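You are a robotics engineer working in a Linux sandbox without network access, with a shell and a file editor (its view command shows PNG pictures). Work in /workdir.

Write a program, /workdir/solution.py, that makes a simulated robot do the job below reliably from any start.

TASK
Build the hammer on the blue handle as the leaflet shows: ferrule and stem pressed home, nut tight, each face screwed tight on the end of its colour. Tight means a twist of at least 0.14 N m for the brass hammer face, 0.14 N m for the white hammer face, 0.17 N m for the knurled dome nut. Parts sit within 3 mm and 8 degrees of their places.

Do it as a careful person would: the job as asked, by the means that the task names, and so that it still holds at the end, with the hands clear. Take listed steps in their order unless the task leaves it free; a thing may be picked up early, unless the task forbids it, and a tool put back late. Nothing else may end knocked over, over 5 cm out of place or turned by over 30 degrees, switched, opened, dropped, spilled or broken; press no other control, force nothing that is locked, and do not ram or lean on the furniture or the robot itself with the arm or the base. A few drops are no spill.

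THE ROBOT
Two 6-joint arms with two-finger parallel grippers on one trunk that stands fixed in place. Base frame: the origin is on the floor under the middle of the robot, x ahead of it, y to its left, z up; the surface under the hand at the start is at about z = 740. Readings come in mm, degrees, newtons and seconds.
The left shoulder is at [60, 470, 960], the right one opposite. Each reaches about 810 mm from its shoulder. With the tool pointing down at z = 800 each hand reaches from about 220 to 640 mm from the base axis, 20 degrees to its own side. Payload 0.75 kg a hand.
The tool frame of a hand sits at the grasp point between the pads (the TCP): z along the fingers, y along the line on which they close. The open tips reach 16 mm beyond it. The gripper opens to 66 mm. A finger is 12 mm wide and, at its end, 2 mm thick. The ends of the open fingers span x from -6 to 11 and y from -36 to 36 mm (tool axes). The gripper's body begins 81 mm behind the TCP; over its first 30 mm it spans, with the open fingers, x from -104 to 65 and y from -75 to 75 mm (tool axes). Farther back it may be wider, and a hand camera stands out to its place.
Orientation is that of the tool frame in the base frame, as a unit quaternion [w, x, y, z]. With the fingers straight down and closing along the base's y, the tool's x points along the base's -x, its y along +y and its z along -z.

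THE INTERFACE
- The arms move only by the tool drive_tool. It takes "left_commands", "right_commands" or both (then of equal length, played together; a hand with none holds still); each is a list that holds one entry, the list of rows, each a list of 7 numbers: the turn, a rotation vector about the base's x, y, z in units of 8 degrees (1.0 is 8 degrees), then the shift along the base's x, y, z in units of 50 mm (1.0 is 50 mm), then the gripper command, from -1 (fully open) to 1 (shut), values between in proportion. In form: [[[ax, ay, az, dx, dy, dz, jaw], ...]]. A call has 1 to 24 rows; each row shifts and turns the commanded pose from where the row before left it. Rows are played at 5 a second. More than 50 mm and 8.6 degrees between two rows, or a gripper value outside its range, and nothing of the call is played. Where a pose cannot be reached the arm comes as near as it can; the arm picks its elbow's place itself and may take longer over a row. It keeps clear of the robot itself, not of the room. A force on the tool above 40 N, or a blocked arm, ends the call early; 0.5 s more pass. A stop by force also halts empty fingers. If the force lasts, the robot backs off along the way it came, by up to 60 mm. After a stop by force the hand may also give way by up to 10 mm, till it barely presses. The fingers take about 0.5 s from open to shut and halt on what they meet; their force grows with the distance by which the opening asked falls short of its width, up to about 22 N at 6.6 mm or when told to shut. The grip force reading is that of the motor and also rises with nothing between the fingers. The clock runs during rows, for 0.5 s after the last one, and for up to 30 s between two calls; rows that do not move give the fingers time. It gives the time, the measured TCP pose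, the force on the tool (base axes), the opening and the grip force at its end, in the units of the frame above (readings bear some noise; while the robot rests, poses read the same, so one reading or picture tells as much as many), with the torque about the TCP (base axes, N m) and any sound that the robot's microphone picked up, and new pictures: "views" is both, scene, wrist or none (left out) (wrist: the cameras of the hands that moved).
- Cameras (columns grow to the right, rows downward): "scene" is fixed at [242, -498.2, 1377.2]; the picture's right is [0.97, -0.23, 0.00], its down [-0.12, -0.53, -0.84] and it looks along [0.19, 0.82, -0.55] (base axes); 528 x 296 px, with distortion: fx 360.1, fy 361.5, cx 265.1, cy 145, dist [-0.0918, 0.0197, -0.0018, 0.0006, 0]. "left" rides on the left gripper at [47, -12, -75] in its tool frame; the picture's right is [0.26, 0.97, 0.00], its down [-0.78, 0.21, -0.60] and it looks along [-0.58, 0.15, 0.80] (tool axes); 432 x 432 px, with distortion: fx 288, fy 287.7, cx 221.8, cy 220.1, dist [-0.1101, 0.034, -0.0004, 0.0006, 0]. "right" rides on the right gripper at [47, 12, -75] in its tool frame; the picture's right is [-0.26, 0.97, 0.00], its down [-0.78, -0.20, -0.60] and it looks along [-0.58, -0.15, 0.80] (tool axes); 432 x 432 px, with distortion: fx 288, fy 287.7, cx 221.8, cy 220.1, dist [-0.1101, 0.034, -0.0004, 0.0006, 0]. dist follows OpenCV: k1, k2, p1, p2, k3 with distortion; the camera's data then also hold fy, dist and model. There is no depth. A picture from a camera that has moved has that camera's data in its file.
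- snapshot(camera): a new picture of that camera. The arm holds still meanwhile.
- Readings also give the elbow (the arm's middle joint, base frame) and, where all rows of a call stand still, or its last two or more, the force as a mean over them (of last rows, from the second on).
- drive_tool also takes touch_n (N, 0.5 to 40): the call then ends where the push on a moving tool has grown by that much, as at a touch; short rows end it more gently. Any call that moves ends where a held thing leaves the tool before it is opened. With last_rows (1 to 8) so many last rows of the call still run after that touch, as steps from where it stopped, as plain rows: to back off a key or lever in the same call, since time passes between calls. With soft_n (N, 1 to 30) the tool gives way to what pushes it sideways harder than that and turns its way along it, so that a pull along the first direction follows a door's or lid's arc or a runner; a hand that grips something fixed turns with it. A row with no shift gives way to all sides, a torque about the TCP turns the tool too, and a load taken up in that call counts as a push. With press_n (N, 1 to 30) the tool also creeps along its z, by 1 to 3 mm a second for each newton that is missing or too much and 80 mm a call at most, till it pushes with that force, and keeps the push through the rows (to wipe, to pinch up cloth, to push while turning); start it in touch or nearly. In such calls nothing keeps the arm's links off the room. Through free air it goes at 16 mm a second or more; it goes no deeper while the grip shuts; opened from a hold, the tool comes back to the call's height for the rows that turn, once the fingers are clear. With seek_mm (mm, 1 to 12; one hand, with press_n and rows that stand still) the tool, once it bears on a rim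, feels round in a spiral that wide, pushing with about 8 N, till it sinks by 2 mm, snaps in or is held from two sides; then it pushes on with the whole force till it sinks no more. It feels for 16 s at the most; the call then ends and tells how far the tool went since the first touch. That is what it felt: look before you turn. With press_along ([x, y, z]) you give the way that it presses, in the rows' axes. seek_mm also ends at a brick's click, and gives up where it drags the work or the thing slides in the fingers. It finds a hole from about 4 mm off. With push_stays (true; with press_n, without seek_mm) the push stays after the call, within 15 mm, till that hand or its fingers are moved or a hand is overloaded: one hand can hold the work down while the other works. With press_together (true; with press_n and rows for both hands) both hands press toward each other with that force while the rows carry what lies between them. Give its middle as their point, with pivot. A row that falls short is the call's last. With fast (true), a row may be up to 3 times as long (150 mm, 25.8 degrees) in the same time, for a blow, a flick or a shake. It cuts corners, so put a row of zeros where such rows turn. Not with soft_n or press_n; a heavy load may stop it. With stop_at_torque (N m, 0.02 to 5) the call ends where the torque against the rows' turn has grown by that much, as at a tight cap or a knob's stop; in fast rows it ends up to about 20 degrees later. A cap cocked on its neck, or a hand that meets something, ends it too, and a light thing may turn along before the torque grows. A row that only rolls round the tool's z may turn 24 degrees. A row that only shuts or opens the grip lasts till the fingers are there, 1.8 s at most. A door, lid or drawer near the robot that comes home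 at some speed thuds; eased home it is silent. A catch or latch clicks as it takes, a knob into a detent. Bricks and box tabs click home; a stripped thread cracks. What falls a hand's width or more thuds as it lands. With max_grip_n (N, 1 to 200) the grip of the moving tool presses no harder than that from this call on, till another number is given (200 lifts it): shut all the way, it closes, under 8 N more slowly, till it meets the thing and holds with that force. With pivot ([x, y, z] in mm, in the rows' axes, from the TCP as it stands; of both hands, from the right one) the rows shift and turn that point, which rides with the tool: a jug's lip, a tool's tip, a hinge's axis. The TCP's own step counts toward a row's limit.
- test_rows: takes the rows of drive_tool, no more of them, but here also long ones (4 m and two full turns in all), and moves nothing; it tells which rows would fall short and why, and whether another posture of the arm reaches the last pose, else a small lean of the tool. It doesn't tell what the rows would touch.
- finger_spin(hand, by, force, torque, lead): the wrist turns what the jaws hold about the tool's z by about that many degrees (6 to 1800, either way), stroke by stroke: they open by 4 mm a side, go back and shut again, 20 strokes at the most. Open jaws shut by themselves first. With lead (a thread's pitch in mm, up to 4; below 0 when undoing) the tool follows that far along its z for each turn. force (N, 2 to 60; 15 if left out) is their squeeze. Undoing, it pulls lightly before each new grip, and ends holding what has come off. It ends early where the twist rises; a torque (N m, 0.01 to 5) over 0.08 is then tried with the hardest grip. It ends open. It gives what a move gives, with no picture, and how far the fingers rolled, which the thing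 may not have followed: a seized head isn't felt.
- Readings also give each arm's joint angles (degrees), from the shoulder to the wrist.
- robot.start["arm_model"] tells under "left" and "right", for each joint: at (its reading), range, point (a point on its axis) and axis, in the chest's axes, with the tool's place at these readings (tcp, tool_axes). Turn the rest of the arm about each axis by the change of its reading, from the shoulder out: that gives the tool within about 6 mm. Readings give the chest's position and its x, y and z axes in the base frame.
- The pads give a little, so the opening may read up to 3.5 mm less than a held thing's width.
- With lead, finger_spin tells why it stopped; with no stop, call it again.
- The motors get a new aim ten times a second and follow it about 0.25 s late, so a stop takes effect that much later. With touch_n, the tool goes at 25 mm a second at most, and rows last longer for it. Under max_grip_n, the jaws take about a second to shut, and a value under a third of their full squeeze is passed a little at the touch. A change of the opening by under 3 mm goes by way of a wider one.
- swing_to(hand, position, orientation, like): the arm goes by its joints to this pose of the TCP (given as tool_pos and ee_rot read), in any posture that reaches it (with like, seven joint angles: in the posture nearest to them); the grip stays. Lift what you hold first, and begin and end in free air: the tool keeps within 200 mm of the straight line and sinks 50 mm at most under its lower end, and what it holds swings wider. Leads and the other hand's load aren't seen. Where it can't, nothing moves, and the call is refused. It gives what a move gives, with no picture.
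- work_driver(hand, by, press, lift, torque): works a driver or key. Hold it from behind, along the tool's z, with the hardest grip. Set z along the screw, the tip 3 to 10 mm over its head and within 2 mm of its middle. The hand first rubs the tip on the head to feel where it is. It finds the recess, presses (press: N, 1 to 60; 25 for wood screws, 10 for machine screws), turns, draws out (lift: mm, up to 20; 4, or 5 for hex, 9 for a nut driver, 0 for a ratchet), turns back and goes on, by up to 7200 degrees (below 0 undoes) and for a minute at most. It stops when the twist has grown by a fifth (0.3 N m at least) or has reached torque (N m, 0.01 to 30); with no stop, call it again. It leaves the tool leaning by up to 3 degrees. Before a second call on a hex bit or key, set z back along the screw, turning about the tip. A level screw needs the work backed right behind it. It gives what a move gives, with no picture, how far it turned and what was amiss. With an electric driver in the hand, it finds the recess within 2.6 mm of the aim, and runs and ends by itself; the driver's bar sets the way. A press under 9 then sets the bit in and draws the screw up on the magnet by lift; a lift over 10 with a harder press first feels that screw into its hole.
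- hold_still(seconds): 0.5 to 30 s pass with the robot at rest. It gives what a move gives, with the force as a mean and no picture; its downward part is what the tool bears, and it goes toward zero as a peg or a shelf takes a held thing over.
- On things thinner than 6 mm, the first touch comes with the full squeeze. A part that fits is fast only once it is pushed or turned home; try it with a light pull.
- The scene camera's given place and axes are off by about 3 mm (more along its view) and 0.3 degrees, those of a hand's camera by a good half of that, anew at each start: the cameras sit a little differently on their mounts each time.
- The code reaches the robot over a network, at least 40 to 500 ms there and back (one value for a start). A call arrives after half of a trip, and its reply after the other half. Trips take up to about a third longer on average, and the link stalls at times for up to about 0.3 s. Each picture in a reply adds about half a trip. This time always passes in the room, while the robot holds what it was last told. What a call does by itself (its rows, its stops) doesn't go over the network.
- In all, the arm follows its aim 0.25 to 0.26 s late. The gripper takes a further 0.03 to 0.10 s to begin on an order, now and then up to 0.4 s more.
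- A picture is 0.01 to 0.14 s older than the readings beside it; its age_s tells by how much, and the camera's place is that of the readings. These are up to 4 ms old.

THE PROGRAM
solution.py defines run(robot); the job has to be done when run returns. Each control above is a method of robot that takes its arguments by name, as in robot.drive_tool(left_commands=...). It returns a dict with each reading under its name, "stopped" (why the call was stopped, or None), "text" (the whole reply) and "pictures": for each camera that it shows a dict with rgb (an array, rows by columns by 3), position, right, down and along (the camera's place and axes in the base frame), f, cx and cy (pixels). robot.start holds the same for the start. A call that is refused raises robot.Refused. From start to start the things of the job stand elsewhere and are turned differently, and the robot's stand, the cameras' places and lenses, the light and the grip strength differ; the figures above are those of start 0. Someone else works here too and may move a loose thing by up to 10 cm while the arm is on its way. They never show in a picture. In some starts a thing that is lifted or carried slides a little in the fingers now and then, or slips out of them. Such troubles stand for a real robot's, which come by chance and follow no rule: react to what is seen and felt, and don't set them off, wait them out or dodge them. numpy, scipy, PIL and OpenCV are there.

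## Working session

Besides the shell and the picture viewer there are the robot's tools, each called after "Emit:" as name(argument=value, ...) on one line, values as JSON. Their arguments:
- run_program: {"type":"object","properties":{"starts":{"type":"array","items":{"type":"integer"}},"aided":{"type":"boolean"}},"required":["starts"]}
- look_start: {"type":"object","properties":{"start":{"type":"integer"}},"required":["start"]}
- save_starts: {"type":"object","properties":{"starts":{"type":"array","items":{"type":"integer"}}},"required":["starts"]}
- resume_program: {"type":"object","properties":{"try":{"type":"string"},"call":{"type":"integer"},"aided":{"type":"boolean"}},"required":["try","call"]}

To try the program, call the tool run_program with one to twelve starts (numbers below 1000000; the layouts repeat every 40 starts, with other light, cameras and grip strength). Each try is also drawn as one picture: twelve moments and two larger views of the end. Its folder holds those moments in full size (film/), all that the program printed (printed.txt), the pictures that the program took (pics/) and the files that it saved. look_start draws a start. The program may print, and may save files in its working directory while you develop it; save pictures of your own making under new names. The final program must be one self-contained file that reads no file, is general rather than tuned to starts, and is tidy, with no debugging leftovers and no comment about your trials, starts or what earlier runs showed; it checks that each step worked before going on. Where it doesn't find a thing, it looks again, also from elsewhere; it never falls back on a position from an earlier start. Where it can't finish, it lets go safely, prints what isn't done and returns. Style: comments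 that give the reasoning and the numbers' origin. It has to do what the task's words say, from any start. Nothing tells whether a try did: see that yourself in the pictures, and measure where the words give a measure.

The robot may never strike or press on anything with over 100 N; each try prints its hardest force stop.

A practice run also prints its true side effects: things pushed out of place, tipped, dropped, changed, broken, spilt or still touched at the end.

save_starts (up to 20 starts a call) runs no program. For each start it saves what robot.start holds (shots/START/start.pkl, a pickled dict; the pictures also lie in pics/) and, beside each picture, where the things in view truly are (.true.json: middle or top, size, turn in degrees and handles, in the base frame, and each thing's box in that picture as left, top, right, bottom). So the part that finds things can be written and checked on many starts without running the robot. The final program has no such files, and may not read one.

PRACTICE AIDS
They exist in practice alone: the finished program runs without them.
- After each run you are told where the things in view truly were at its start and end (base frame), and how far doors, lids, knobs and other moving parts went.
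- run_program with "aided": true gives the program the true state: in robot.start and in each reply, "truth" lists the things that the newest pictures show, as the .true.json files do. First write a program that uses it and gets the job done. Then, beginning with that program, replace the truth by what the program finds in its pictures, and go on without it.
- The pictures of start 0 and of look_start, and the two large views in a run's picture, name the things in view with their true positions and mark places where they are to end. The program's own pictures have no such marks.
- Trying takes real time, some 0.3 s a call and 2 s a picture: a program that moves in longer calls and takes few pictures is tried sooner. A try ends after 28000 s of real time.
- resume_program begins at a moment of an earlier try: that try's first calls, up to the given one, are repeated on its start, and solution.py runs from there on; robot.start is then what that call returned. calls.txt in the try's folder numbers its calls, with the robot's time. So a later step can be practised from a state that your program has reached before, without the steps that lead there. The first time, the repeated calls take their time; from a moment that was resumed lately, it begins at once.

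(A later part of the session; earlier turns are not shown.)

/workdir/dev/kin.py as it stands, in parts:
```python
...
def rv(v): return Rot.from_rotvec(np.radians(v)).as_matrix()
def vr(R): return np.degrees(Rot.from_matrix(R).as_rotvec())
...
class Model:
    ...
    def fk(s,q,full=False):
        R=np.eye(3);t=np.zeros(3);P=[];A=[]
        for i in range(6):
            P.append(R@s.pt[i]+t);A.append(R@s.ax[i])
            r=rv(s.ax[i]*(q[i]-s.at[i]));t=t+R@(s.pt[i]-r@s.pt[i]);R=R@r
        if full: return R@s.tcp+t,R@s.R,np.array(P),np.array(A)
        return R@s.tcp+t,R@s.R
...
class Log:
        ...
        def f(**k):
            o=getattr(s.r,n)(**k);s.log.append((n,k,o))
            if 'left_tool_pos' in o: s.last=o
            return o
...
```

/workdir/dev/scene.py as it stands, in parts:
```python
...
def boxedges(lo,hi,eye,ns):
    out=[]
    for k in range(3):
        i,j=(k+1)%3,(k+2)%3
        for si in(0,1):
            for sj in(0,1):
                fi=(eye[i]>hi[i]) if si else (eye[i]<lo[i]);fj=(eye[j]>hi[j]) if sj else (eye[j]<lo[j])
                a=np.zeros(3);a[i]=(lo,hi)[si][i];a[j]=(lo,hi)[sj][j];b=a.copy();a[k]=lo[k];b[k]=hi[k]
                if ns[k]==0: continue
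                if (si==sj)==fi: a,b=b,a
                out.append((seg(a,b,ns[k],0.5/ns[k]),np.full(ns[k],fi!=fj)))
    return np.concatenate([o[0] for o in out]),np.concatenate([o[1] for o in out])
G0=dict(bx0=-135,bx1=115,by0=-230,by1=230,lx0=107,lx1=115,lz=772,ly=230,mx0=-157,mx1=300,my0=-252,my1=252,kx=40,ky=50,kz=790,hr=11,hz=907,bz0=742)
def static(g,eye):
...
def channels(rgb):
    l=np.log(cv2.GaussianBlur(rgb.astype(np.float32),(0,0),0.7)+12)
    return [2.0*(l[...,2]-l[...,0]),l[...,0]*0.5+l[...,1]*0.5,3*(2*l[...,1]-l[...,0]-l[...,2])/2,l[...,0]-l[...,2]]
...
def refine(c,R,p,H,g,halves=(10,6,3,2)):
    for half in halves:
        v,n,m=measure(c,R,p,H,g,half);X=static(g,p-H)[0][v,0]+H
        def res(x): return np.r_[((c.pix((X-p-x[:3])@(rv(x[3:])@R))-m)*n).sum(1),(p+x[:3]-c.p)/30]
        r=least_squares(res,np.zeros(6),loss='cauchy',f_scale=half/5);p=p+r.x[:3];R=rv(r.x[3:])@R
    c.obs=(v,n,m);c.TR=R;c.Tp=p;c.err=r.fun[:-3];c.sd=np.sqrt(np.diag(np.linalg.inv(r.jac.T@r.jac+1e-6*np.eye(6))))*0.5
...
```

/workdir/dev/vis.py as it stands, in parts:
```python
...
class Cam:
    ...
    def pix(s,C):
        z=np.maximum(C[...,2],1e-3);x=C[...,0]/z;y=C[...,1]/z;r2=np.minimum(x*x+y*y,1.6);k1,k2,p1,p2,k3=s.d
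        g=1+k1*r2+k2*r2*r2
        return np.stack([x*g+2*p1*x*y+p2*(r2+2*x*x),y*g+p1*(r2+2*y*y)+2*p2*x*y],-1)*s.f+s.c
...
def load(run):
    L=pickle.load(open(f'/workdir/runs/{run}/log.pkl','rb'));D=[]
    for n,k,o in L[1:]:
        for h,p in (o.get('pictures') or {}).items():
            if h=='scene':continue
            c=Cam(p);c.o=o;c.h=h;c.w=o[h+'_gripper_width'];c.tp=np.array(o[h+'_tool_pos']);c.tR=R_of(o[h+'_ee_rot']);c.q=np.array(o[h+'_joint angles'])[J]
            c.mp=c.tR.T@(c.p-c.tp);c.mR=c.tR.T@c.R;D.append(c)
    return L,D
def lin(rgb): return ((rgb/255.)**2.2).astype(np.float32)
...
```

View /workdir/v/a.png

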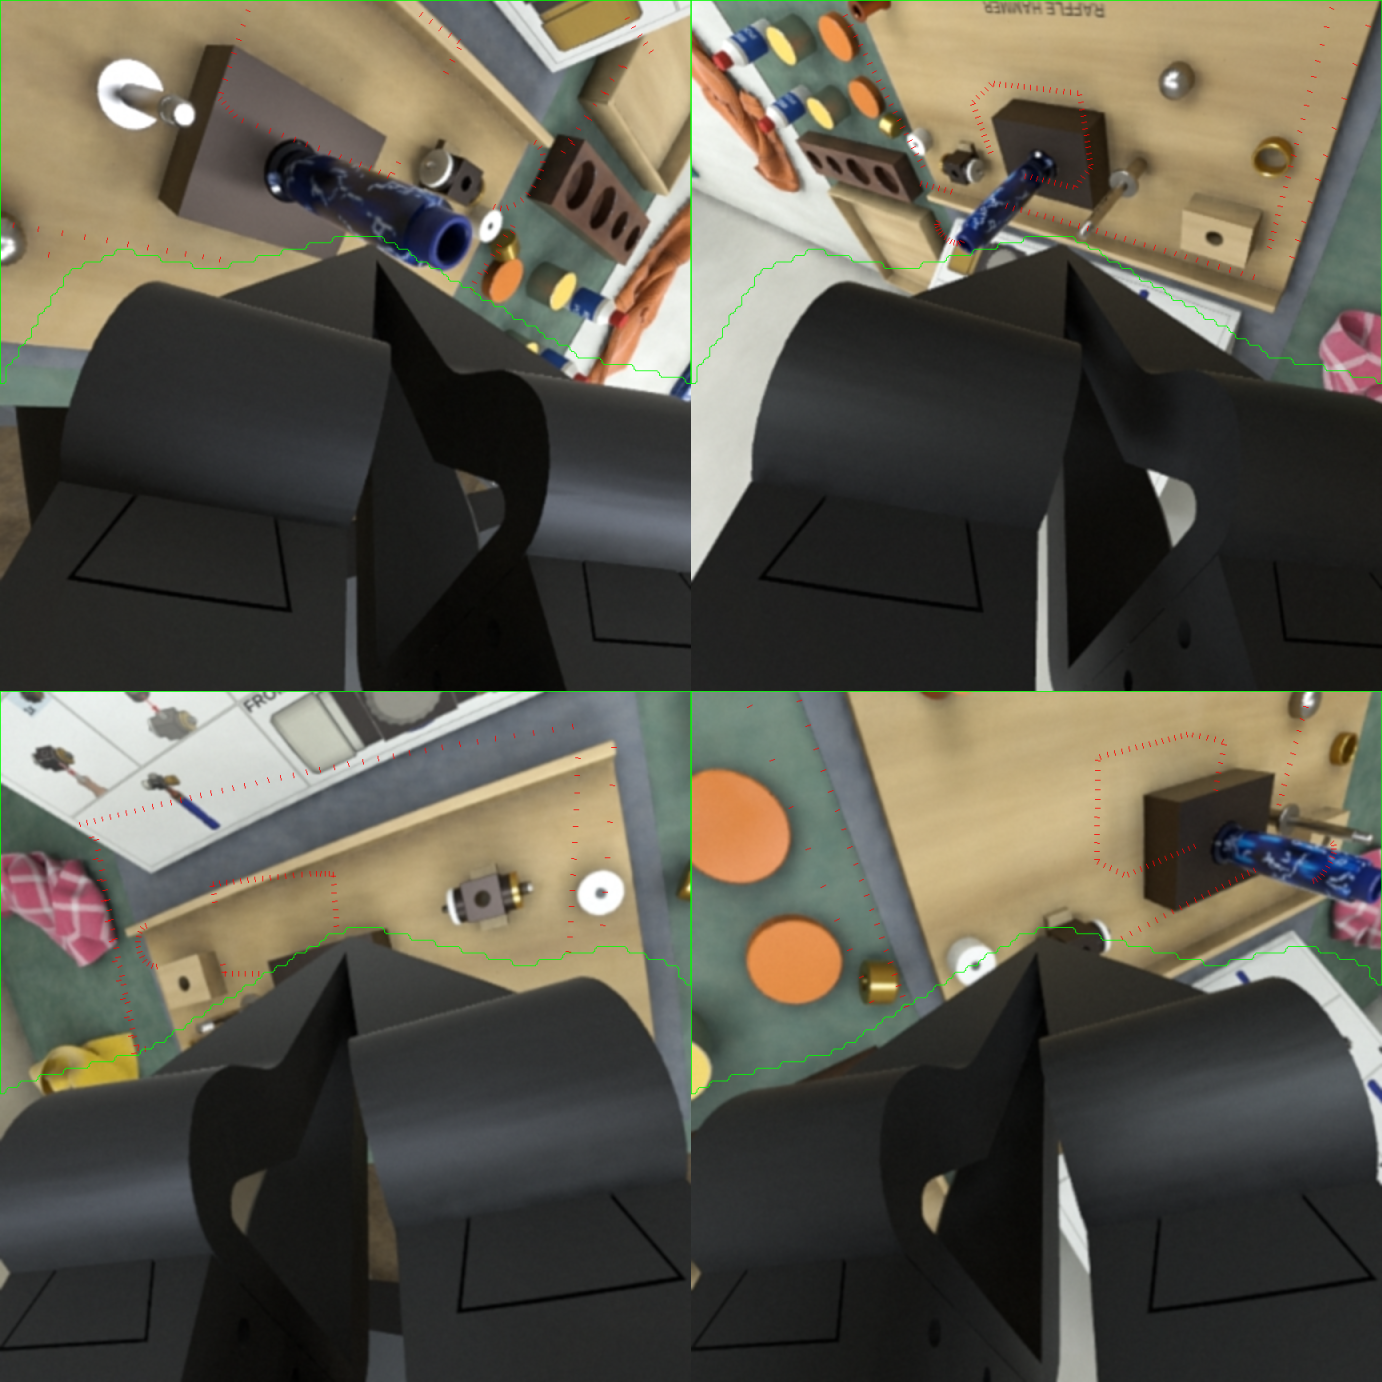

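```bash
cd /workdir/dev; rm -f ../v/*.png; sed -i 's#if (si==sj)==fi: a,b=b,a#if (si==sj)!=fi: a,b=b,a#' scene.py; time python3 scene.py | grep -v ^005
```

```text
[  33.3    8.1   94.6   14.5   42.6 -147.6] n 148 0.13 dp [-0.21 -3.4   1.07] dR [ 1.88 -2.22 -2.29] sd 0.7
[  34.    18.    94.4   26.3   38.5 -144.6] n 77 0.2 dp [-1.36 -3.17  0.65] dR [ 1.88 -2.24 -2.74] sd 0.5
[  33.9   29.3   63.3   -5.5   86.7 -139.3] n 62 0.12 dp [ 0.14 -7.77  2.86] dR [ 2.56 -1.48 -2.69] sd 2.6
[  31.5   24.5   61.6   11.7   85.4 -130.6] n 140 0.19 dp [ 0.34 -3.12  1.01] dR [ 1.59 -2.   -2.29] sd 0.7
[  37.5    9.5  101.     4.6   52.6 -129.7] n 77 0.11 dp [-0.2  -3.3   1.83] dR [ 1.49 -1.89 -3.09] sd 1.9
[  58.8   16.4   78.3  -15.6   63.5 -116.5] n 95 0.16 dp [ 0.09 -3.57  2.77] dR [ 0.91 -1.93 -2.79] sd 1.9
[   7.3   -5.1  107.7   18.2   68.  -113.6] n 173 0.22 dp [ 1.4   1.76 -0.31] dR [ 1.82 -1.13 -2.57] sd 1.3
[  58.6   18.    74.2  -20.1   62.7 -113.2] n 106 0.14 dp [ 0.42 -3.47  2.93] dR [ 0.95 -1.78 -2.76] sd 0.8
[  35.6    3.3   92.3   -8.3   68.2 -101.2] n 93 0.09 dp [ 3.05 -1.85  2.94] dR [ 1.5  -1.07 -2.71] sd 1.9
[ 25.7  16.8  87.7  -7.5  58.1 -96.9] n 107 0.27 dp [-1.5  -1.06  4.38] dR [ 2.1  -1.57 -2.64] sd 0.8
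[ 22.2   2.8 108.8  27.6  55.2 -75.8] n 81 0.11 dp [ 3.79 -1.01  0.32] dR [ 1.61 -0.94 -2.75] sd 1.2
[ 43.   19.3  74.6  -6.9  82.  -72.7] n 123 0.13 dp [ 3.73 -4.04  1.57] dR [ 1.18 -0.86 -2.72] sd 1.3
[ 49.3   6.8  83.3 -21.1  76.2 -65.3] n 190 0.24 dp [ 2.78 -4.82  4.53] dR [ 1.51 -1.02 -2.63] sd 1.0
[ 26.6  22.8  56.    1.5 100.6 -60.6] n 68 0.13 dp [21.12 -2.23 -1.43] dR [ 1.53  1.95 -2.3 ] sd 8.1
[ 39.6  28.6  54.8   8.1 102.5 -13.3] n 76 0.23 dp [ 8.53 -3.14  1.83] dR [ 0.52 -0.01 -2.04] sd 3.8
[54.3 34.9 51.3  1.4 99.5 -9.1] n 81 0.14 dp [ 4.28 -4.04  4.01] dR [ 0.19 -0.31 -2.29] sd 1.7
[ 23.3 -27.7 129.8  34.3  48.8  -9.3] n 136 0.15 dp [4.24 0.96 5.1 ] dR [ 1.89 -1.32 -2.12] sd 1.2
[45.1 -0.6 88.4  2.7 91.2 -4.2] n 163 0.3 dp [ 3.61 -4.55  7.21] dR [ 0.95 -0.76 -2.17] sd 1.2
[ 66.6  -3.7  95.3 -21.7  76.2  -4.1] n 136 0.11 dp [ 5.23 -2.84  5.22] dR [ 0.62 -1.08 -2.99] sd 1.5
[44.   3.  96.4  0.  81.1 13.7] n 74 0.09 dp [ 10.59 -25.84   8.97] dR [ 5.06  1.22 -2.07] sd 5.6
[41.4 27.2 70.1  1.5 85.1 24.1] n 65 0.13 dp [-0.71 -2.95  0.57] dR [ 0.77 -1.97 -2.71] sd 2.0
[ 15.1  -6.6 105.1  39.3  73.9  27.6] n 143 0.15 dp [5.68 0.15 1.58] dR [ 1.58 -0.99 -1.78] sd 1.7
[36.9 19.7 89.9 15.2 43.5 47.9] n 47 0.17 dp [ 0.   -2.86  0.34] dR [ 1.24 -2.13 -3.17] sd 0.8
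[36.4 20.  69.4  5.5 85.2 53.6] n 107 0.21 dp [ 2.64 -6.42  0.99] dR [ 1.8  -1.35 -2.05] sd 0.8
[48.9 21.2 74.5  8.2 67.3 86.4] n 148 0.21 dp [ 2.48 -5.26  0.6 ] dR [ 1.06 -1.66 -2.27] sd 0.7
[ 58.7  37.   54.8  -6.8  85.1 109.6] n 63 0.11 dp [  4.34 -10.32   5.5 ] dR [ 0.72 -0.13 -2.55] sd 3.3
[ 33.3  22.4  67.9  22.7  69.1 113.3] n 85 0.25 dp [-0.9  -8.55  1.67] dR [ 2.79 -2.57 -2.14] sd 0.9
[ 53.2  28.3  50.1 -12.9  85.4 150.1] n 117 0.15 dp [ 0.84 -6.22  1.95] dR [ 1.64 -1.61 -2.1 ] sd 0.8
[ 70.5  17.9  71.4 -23.7  82.6 153.3] n 109 0.26 dp [-0.67 -6.89  9.35] dR [ 0.69 -1.19 -2.4 ] sd 1.1
[ 43.2  -4.  116.    2.1  28.6 162.9] n 142 0.12 dp [ 2.19 -5.75  4.16] dR [ 1.81 -1.63 -2.54] sd 0.8
real	0m57.058s
user	0m50.653s
sys	0m6.504s
```

View /workdir/v/a.png

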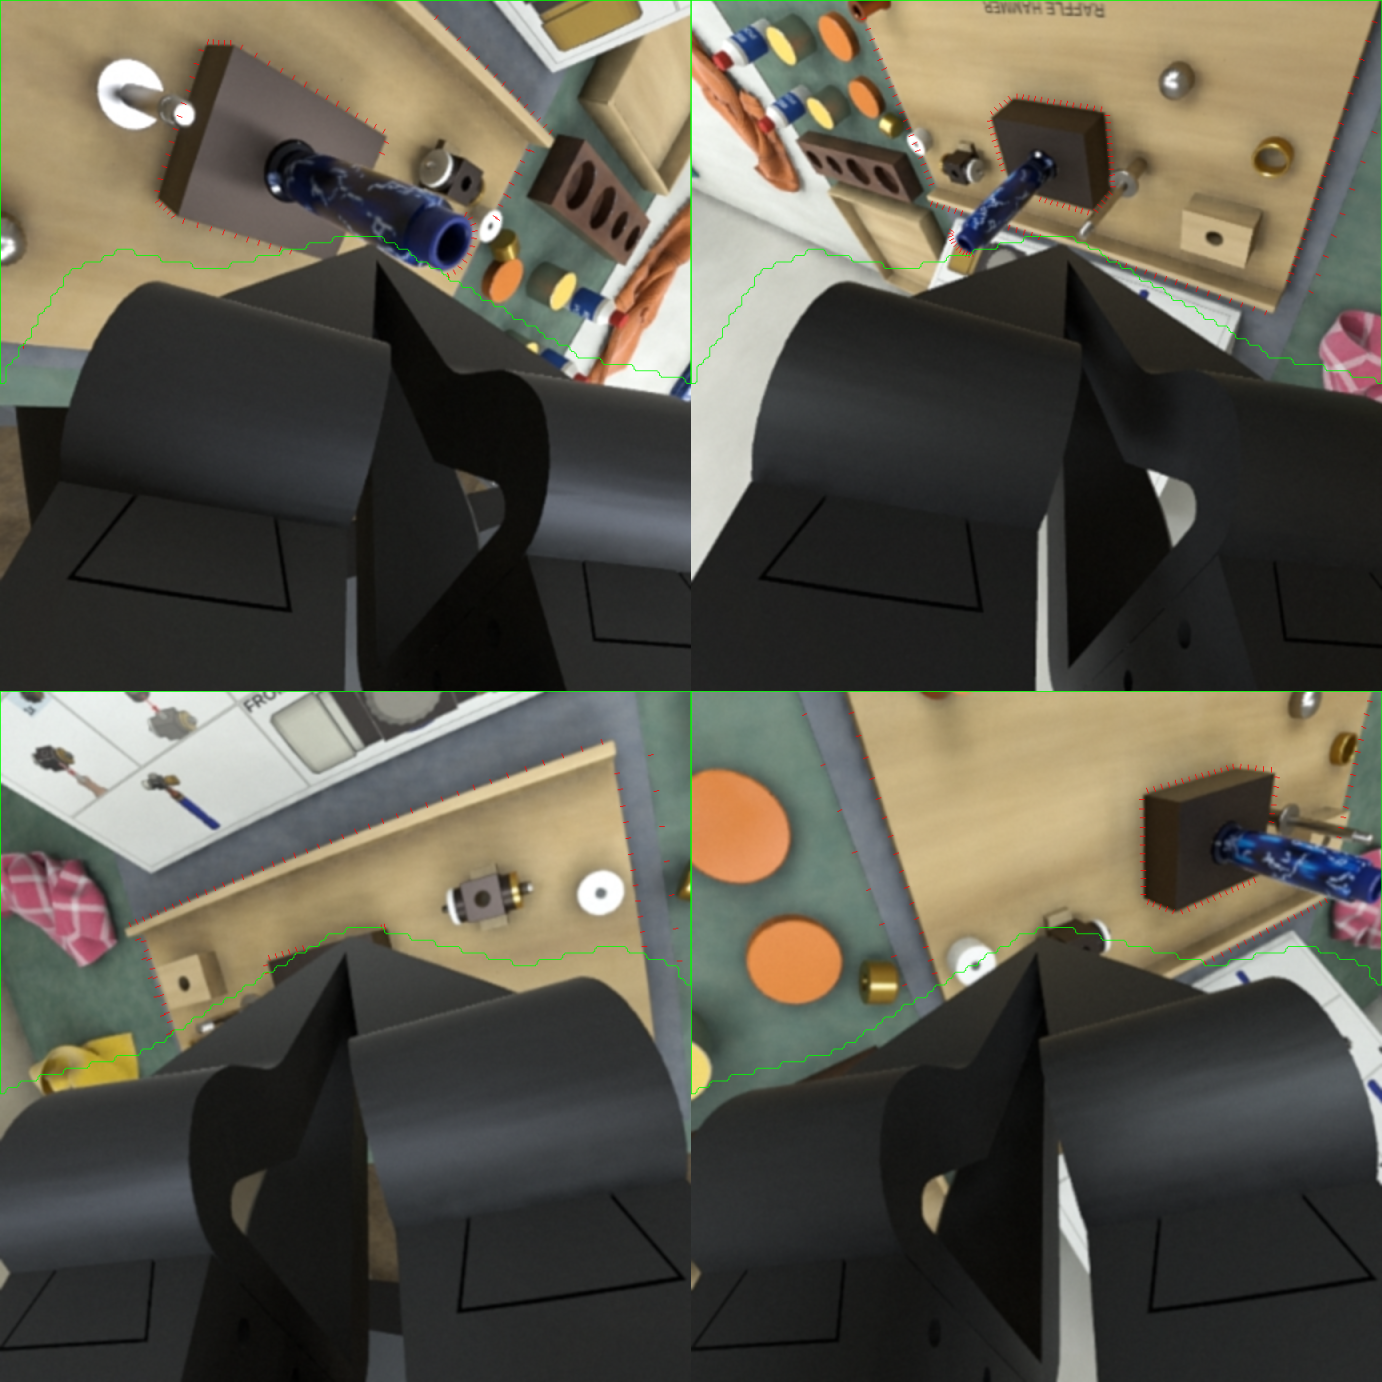

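```bash
cd /workdir/dev; cat > ba.py <<'E'
from scene import *
out=pickle.load(open('cal.pkl','rb'))
g=dict(G0);g.update(my0=-250,my1=250,mx0=-155)
keys=['bx0','by0','by1','lx1','lz','ly','mx0','my0','my1','kx','ky','kz','hr','hz','bz0']
cams=[(r,h) for r in out for h in('left','right')]
ng=len(keys);N=ng+4*len(cams)
for it in range(5):
    A=np.zeros((N,N));b=np.zeros(N);E=[]
    for run,(H,D) in out.items():
        for c in D:
            c.ch=channels(c.rgb);c.lin=lin(c.rgb);refine(c,c.TR,c.Tp,H,g,(5,3) if it<2 else (2,));del c.ch,c.lin
            tR=c.TR@c.mR.T
            if c.sd[:3].max()>2.5 or np.linalg.norm(c.Tp-tR@c.mp-c.tp)>18:continue
            v,n,m=c.obs;f0,c0,d0=c.f.copy(),c.c.copy(),c.d.copy()
            def res(x):
                gg=dict(g)
                for k,d in zip(keys,x[6:]):gg[k]+=d
                c.f=f0+x[-4];c.c=c0+x[-3:-1];c.d=d0+[x[-1]*0.01,0,0,0,0]
                r=((c.pix((static(gg,c.Tp-H)[0][v,0]+H-c.Tp-x[:3])@(rv(x[3:6])@c.TR))-m)*n).sum(1);c.f,c.c,c.d=f0,c0,d0;return r
            r=res(np.zeros(10+ng));Jm=np.array([(res(e*1e-3)-r)/1e-3 for e in np.eye(10+ng)]).T
            if abs(Jm).max()>100: continue
            w=1/(1+(r/(1.0 if it<2 else 0.4))**2);M=Jm.T@(Jm*w[:,None]);y=Jm.T@(w*r);E.append(np.median(abs(r)))
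            S=M[6:,:6]@np.linalg.inv(M[:6,:6]);i=np.r_[:ng,ng+4*cams.index((run,c.h))+np.arange(4)]
            A[np.ix_(i,i)]+=M[6:,6:]-S@M[:6,6:];b[i]+=y[6:]-S@y[:6]
    s=np.zeros(N);s[1]=-1;s[2]=1;A+=1e5*np.outer(s,s)+0.01*np.eye(N);d=-np.linalg.solve(A,b)
    for k,x in zip(keys,d):g[k]+=x
    for run,(H,D) in out.items():
        for c in D:
            x=d[ng+4*cams.index((run,c.h)):];c.f=c.f+x[0];c.c=c.c+x[1:3];c.d=c.d+[x[3]*.01,0,0,0,0]
print(len(E),np.mean(E),{k:round(float(g[k]),2) for k in keys})
for run,(H,D) in out.items():
    for c in(D[0],D[-1]):print(run,c.h,c.f,c.c,c.d[0].round(4))
for run,(H,D) in out.items():
    for c in D: c.ch=channels(c.rgb);c.lin=lin(c.rgb);refine(c,c.TR,c.Tp,H,g,(3,2));del c.ch,c.lin
pickle.dump((g,out),open('cal2.pkl','wb'))
E
time python3 ba.py
```

```text
202 0.09883719829488387 {'bx0': -134.86, 'by0': -230.08, 'by1': 229.92, 'lx1': 114.78, 'lz': 775.42, 'ly': 232.45, 'mx0': -155.14, 'my0': -250.33, 'my1': 250.12, 'kx': 40.19, 'ky': 50.2, 'kz': 790.41, 'hr': 10.33, 'hz': 906.86, 'bz0': 743.85}
005_start15 left [288.65 288.35] [221.37 219.63] -0.1106
005_start15 right [288.61 288.31] [221.68 220.74] -0.1111
005_start0 left [288.73 288.43] [220.86 219.8 ] -0.1098
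005_start0 right [286.91 286.61] [221.51 218.72] -0.1116
005_start2 left [287.64 287.34] [220.93 219.1 ] -0.1098
005_start2 right [287.8 287.5] [221.52 218.5 ] -0.1094
005_start13 left [288.28 287.98] [221.3  220.02] -0.1112
005_start13 right [288.45 288.15] [221.55 219.79] -0.1102
real	0m52.872s
user	0m49.854s
sys	0m3.075s
```

```bash
cd /workdir/dev
cat > em.py <<'E'
from scene import *
g,out=pickle.load(open('cal2.pkl','rb'))
def info(c,H):
    v,n,m=c.obs;X=static(g,c.Tp-H)[0][v,0]+H;tR=c.TR@c.mR.T;tp=c.Tp-tR@c.mp
    def res(x):
        R=rv(x[3:])@tR;return ((c.pix((X-tp-x[:3]-R@c.mp)@(R@c.mR))-m)*n).sum(1)
    r=res(np.zeros(6));Jm=np.array([(res(e*1e-3)-r)/1e-3 for e in np.eye(6)]).T;w=1/(1+(r/.4)**2)
    return Jm.T@(Jm*w[:,None])/0.5**2,tp,tR
DATA={}
for run,(H,D) in out.items():
    L=pickle.load(open(f'../runs/{run}/log.pkl','rb'))
    for h in('left','right'):
        m=Model(L[0][2]['arm_model'][h]);rows=[];qp=None
        for c in [c for c in D if c.h==h]:
            sg=np.zeros(6) if qp is None else np.clip((c.q-qp)/2,-1,1);qp=c.q
            I,tp,tR=info(c,H)
            if np.linalg.norm(tp-c.tp)>18 or c.sd[:3].max()>3:continue
            p,R,P,A=m.fk(c.q,True);Jm=np.vstack([np.radians(np.cross(A,p-P)).T,A.T])
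            tw=lambda ax,o:np.vstack([np.radians(np.cross(ax,p-o)).T,ax.T]);tr=lambda ax:np.vstack([ax.T,0*ax.T])
            coms=[(1,0.8,(P[1]+P[2])/2),(2,0.7,(P[2]+P[4])/2),(5,0.9,P[4]+R@[-10,0,100])]
            tau=np.array([sum(mm*np.cross(x-P[j],[0,0,-9.8e-3])@A[j] for k,mm,x in coms if k>=j) for j in range(6)])
            F=dict(off=Jm,wrot=tw(np.eye(3),p),wtr=tr(np.eye(3)),brot=tw(np.eye(3),P[1]),trot=tw(R.T,p),ttr=tr(R.T),sag=(Jm*tau)[:,1:5],back=Jm*sg,gb=(Jm*np.tanh(tau/0.05))[:,3:],sin=Jm*np.sin(np.radians(c.q)),cos=Jm*np.cos(np.radians(c.q)),gain=Jm*np.radians(c.q-m.at),offr=Jm*np.r_[0,0,0,1,1,1][:,None])
            rows.append((F,np.r_[tp-c.tp,vr(tR@c.tR.T)],I,c,tau,sg))
        DATA[run,h]=rows
def fit(names,camref=False,show=False):
    o=[]
    for k,rows in DATA.items():
        W=[np.linalg.cholesky(np.linalg.inv(np.linalg.inv(r[2])+np.diag([.5,.5,.5,.1,.1,.1])**2)).T for r in rows]
        mp=np.mean([r[3].mp0 for r in rows],0)
        Fs=[np.hstack([r[0][n] for n in names]) for r in rows];ys=[r[1]-(np.r_[r[3].tR@(r[3].mp0-mp),0,0,0] if camref else 0) for r in rows]
        A=np.vstack([w@f for w,f in zip(W,Fs)]);y=np.concatenate([w@v for w,v in zip(W,ys)])
        x=np.linalg.solve(A.T@A+0.02*np.eye(A.shape[1]),A.T@y);o.append(np.sqrt(((A@x-y)**2).sum()/(len(y)-len(x))))
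        if show: print(k,x,'res',np.std([v-f@x for f,v,r in zip(Fs,ys,rows) if r[3].sd[:3].max()<1.3],0))
    print(names,camref,np.array(o))
if __name__=='__main__':
  for cr in(False,True):
    for n in[['off'],['wrot','wtr'],['off','wrot','wtr'],['off','wrot','wtr','trot','ttr']]:fit(n,cr)
  B=['off','wrot','wtr','trot','ttr']
  for e in[['sag'],['back'],['gb'],['gain'],['sin','cos'],['offr'],['brot'],['sag','back'],['sag','back','gb'],['sag','back','gb','gain']]:fit(B+e)
  fit(B+['sag','back','gb'],True)
E
python3 em.py
```

```text
['off'] False [2.2  1.5  2.26 1.69 2.16 3.06 3.94 1.82]
['wrot', 'wtr'] False [ 3.22  3.02  5.59  3.55  2.79 10.93  9.38  4.47]
['off', 'wrot', 'wtr'] False [1.32 1.2  1.76 1.51 1.71 1.23 1.1  1.45]
['off', 'wrot', 'wtr', 'trot', 'ttr'] False [0.98 1.08 1.29 1.42 1.45 0.83 0.73 1.35]
['off'] True [2.22 1.5  2.42 1.7  2.3  3.1  3.77 1.92]
['wrot', 'wtr'] True [ 3.14  3.02  5.65  3.5   2.79 10.92  9.38  4.49]
['off', 'wrot', 'wtr'] True [1.24 1.19 1.76 1.53 1.7  1.24 1.16 1.51]
['off', 'wrot', 'wtr', 'trot', 'ttr'] True [1.   1.09 1.3  1.42 1.47 0.84 0.71 1.37]
['off', 'wrot', 'wtr', 'trot', 'ttr', 'sag'] False [0.99 1.09 1.31 1.43 1.46 0.82 0.7  1.35]
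['off', 'wrot', 'wtr', 'trot', 'ttr', 'back'] False [0.99 1.1  1.31 1.44 1.47 0.84 0.72 1.34]
['off', 'wrot', 'wtr', 'trot', 'ttr', 'gb'] False [0.99 1.09 1.3  1.42 1.46 0.82 0.73 1.35]
['off', 'wrot', 'wtr', 'trot', 'ttr', 'gain'] False [0.96 1.06 1.3  1.39 1.44 0.83 0.7  1.33]
['off', 'wrot', 'wtr', 'trot', 'ttr', 'sin', 'cos'] False [0.98 1.07 1.31 1.41 1.44 0.83 0.69 1.32]
['off', 'wrot', 'wtr', 'trot', 'ttr', 'offr'] False [1.   1.1  1.32 1.45 1.47 0.82 0.73 1.32]
['off', 'wrot', 'wtr', 'trot', 'ttr', 'brot'] False [0.97 1.06 1.3  1.43 1.44 0.68 0.64 1.32]
['off', 'wrot', 'wtr', 'trot', 'ttr', 'sag', 'back'] False [1.   1.11 1.33 1.44 1.48 0.82 0.71 1.33]
['off', 'wrot', 'wtr', 'trot', 'ttr', 'sag', 'back', 'gb'] False [1.   1.11 1.34 1.45 1.49 0.84 0.71 1.32]
['off', 'wrot', 'wtr', 'trot', 'ttr', 'sag', 'back', 'gb', 'gain'] False [0.98 1.09 1.34 1.45 1.46 0.83 0.71 1.29]
['off', 'wrot', 'wtr', 'trot', 'ttr', 'sag', 'back', 'gb'] True [1.   1.11 1.34 1.45 1.52 0.87 0.7  1.33]
```

```bash
cd /workdir/dev; cat > t.py <<'E'
from em import *
B=['off','wrot','wtr','trot','ttr','brot']
for k,rows in DATA.items():
  for it in range(4):
    W=[np.linalg.cholesky(np.linalg.inv(np.linalg.inv(r[2])+np.diag([.5,.5,.5,.1,.1,.1])**2)).T for r in rows]
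    A=np.vstack([w@np.hstack([r[0][n] for n in B]) for w,r in zip(W,rows)]);y=np.concatenate([w@r[1] for w,r in zip(W,rows)])
    x=np.linalg.solve(A.T@A+0.02*np.eye(A.shape[1]),A.T@y);e=np.linalg.norm((A@x-y).reshape(-1,6),axis=1)
    if it==0:print(k,np.sort(e)[[0,len(e)//2,-4,-3,-2,-1]])
    if e.max()>2.5*np.median(e):rows.pop(e.argmax())
for n in[['off'],['off','wtr'],['off','ttr'],['off','ttr','wtr'],['off','ttr','wtr','brot'],['off','ttr','wtr','trot'],['off','ttr','wtr','trot','brot'],B]:fit(n)
for e in['sag','back','gb','gain','sin','cos','offr']:fit(B+[e])
fit(['off','ttr','wtr','trot','brot'],show=True)
E
python3 t.py
```

```text
('005_start15', 'left') [0.71 1.42 2.35 2.47 4.52 6.96]
('005_start15', 'right') [0.44 1.54 3.23 3.96 4.14 8.34]
('005_start0', 'left') [ 0.42  1.46  2.28  2.38  4.17 13.15]
('005_start0', 'right') [ 1.05  1.95  3.27  4.82  6.77 10.22]
('005_start2', 'left') [ 0.44  1.27  2.16  3.12  6.39 14.95]
('005_start2', 'right') [0.67 1.24 1.93 1.97 2.33 2.84]
('005_start13', 'left') [0.57 1.44 1.69 1.69 1.71 2.42]
('005_start13', 'right') [ 0.58  1.58  2.31  2.37  3.13 13.43]
['off'] False [2.05 1.3  1.92 1.32 1.69 3.06 3.94 1.35]
['off', 'wtr'] False [1.09 1.06 1.36 0.96 1.52 1.49 1.41 0.94]
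['off', 'ttr'] False [1.75 1.05 1.74 1.18 1.5  2.86 3.52 1.21]
['off', 'ttr', 'wtr'] False [0.91 0.99 0.94 0.93 1.36 1.38 1.23 0.82]
['off', 'ttr', 'wtr', 'brot'] False [0.84 0.84 0.94 0.94 0.99 1.03 0.89 0.73]
['off', 'ttr', 'wtr', 'trot'] False [0.76 0.91 0.63 0.78 0.76 1.09 1.   0.76]
['off', 'ttr', 'wtr', 'trot', 'brot'] False [0.65 0.71 0.59 0.78 0.54 0.69 0.65 0.64]
['off', 'wrot', 'wtr', 'trot', 'ttr', 'brot'] False [0.66 0.71 0.58 0.77 0.53 0.68 0.64 0.64]
['off', 'wrot', 'wtr', 'trot', 'ttr', 'brot', 'sag'] False [0.66 0.71 0.58 0.76 0.54 0.67 0.62 0.65]
['off', 'wrot', 'wtr', 'trot', 'ttr', 'brot', 'back'] False [0.65 0.72 0.58 0.77 0.54 0.7  0.62 0.64]
['off', 'wrot', 'wtr', 'trot', 'ttr', 'brot', 'gb'] False [0.66 0.71 0.59 0.77 0.53 0.68 0.63 0.64]
['off', 'wrot', 'wtr', 'trot', 'ttr', 'brot', 'gain'] False [0.62 0.65 0.54 0.71 0.53 0.68 0.58 0.58]
['off', 'wrot', 'wtr', 'trot', 'ttr', 'brot', 'sin'] False [0.67 0.7  0.59 0.76 0.54 0.67 0.61 0.63]
['off', 'wrot', 'wtr', 'trot', 'ttr', 'brot', 'cos'] False [0.64 0.68 0.55 0.74 0.53 0.67 0.59 0.62]
['off', 'wrot', 'wtr', 'trot', 'ttr', 'brot', 'offr'] False [0.67 0.71 0.59 0.78 0.53 0.69 0.65 0.64]
('005_start15', 'left') [ 0.23  0.76 -0.75 -1.76 -0.64 -1.    0.74 -0.35 -2.06 -6.05 -1.29  0.17  0.17  0.06  1.    0.06 -0.29 -0.23] res [0.46 0.38 0.5  0.07 0.09 0.07]
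('005_start15', 'right') [ 0.03  0.48  0.06 -0.03  1.1  -0.77  0.56  0.22 -2.53  3.87 -1.3   0.88 -0.05 -0.16 -0.77 -0.04 -0.41  0.03] res [0.56 0.53 0.39 0.08 0.1  0.08]
('005_start0', 'left') [ 0.23  0.06  0.12 -1.51  1.68  0.9   0.63 -0.73 -2.34  6.19 -0.6   0.05  0.25 -0.   -0.9   0.1  -0.09 -0.23] res [0.48 0.47 0.47 0.08 0.08 0.06]
('005_start0', 'right') [-0.   -0.02  0.11 -0.25 -1.28  0.75  0.01  0.04  0.05 -4.42  0.6   1.67 -0.16  0.14  0.75 -0.16  0.01 -0.  ] res [0.48 0.45 0.66 0.09 0.11 0.11]
('005_start2', 'left') [-0.01 -0.17 -0.42  0.04 -0.27  1.02  0.18 -0.54 -0.63 -3.11  0.01  0.31  0.27  0.13 -1.02  0.01  0.37  0.01] res [0.41 0.41 0.28 0.08 0.07 0.05]
('005_start2', 'right') [  0.74   0.64  -0.35  -4.74  -2.57   2.58   0.35   0.11  -0.18 -10.04   2.67   2.1   -0.15   0.2    2.58  -0.4   -0.35   0.74] res [0.29 0.36 0.18 0.05 0.07 0.08]
('005_start13', 'left') [ -0.48  -0.26  -0.36   3.74  -3.13   0.51   0.25  -0.59  -2.49 -12.51   5.34  -0.84   0.19  -0.04  -0.51  -0.23   0.36   0.48] res [0.45 0.36 0.43 0.07 0.08 0.07]
('005_start13', 'right') [ 0.48 -0.09  0.03 -3.48 -0.29 -2.05  0.52  0.09 -2.07 -0.62  3.28  0.98 -0.11  0.06 -2.05 -0.44  0.09  0.48] res [0.33 0.43 0.4  0.09 0.07 0.06]
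['off', 'ttr', 'wtr', 'trot', 'brot'] False [0.65 0.71 0.59 0.78 0.54 0.69 0.65 0.64]
```

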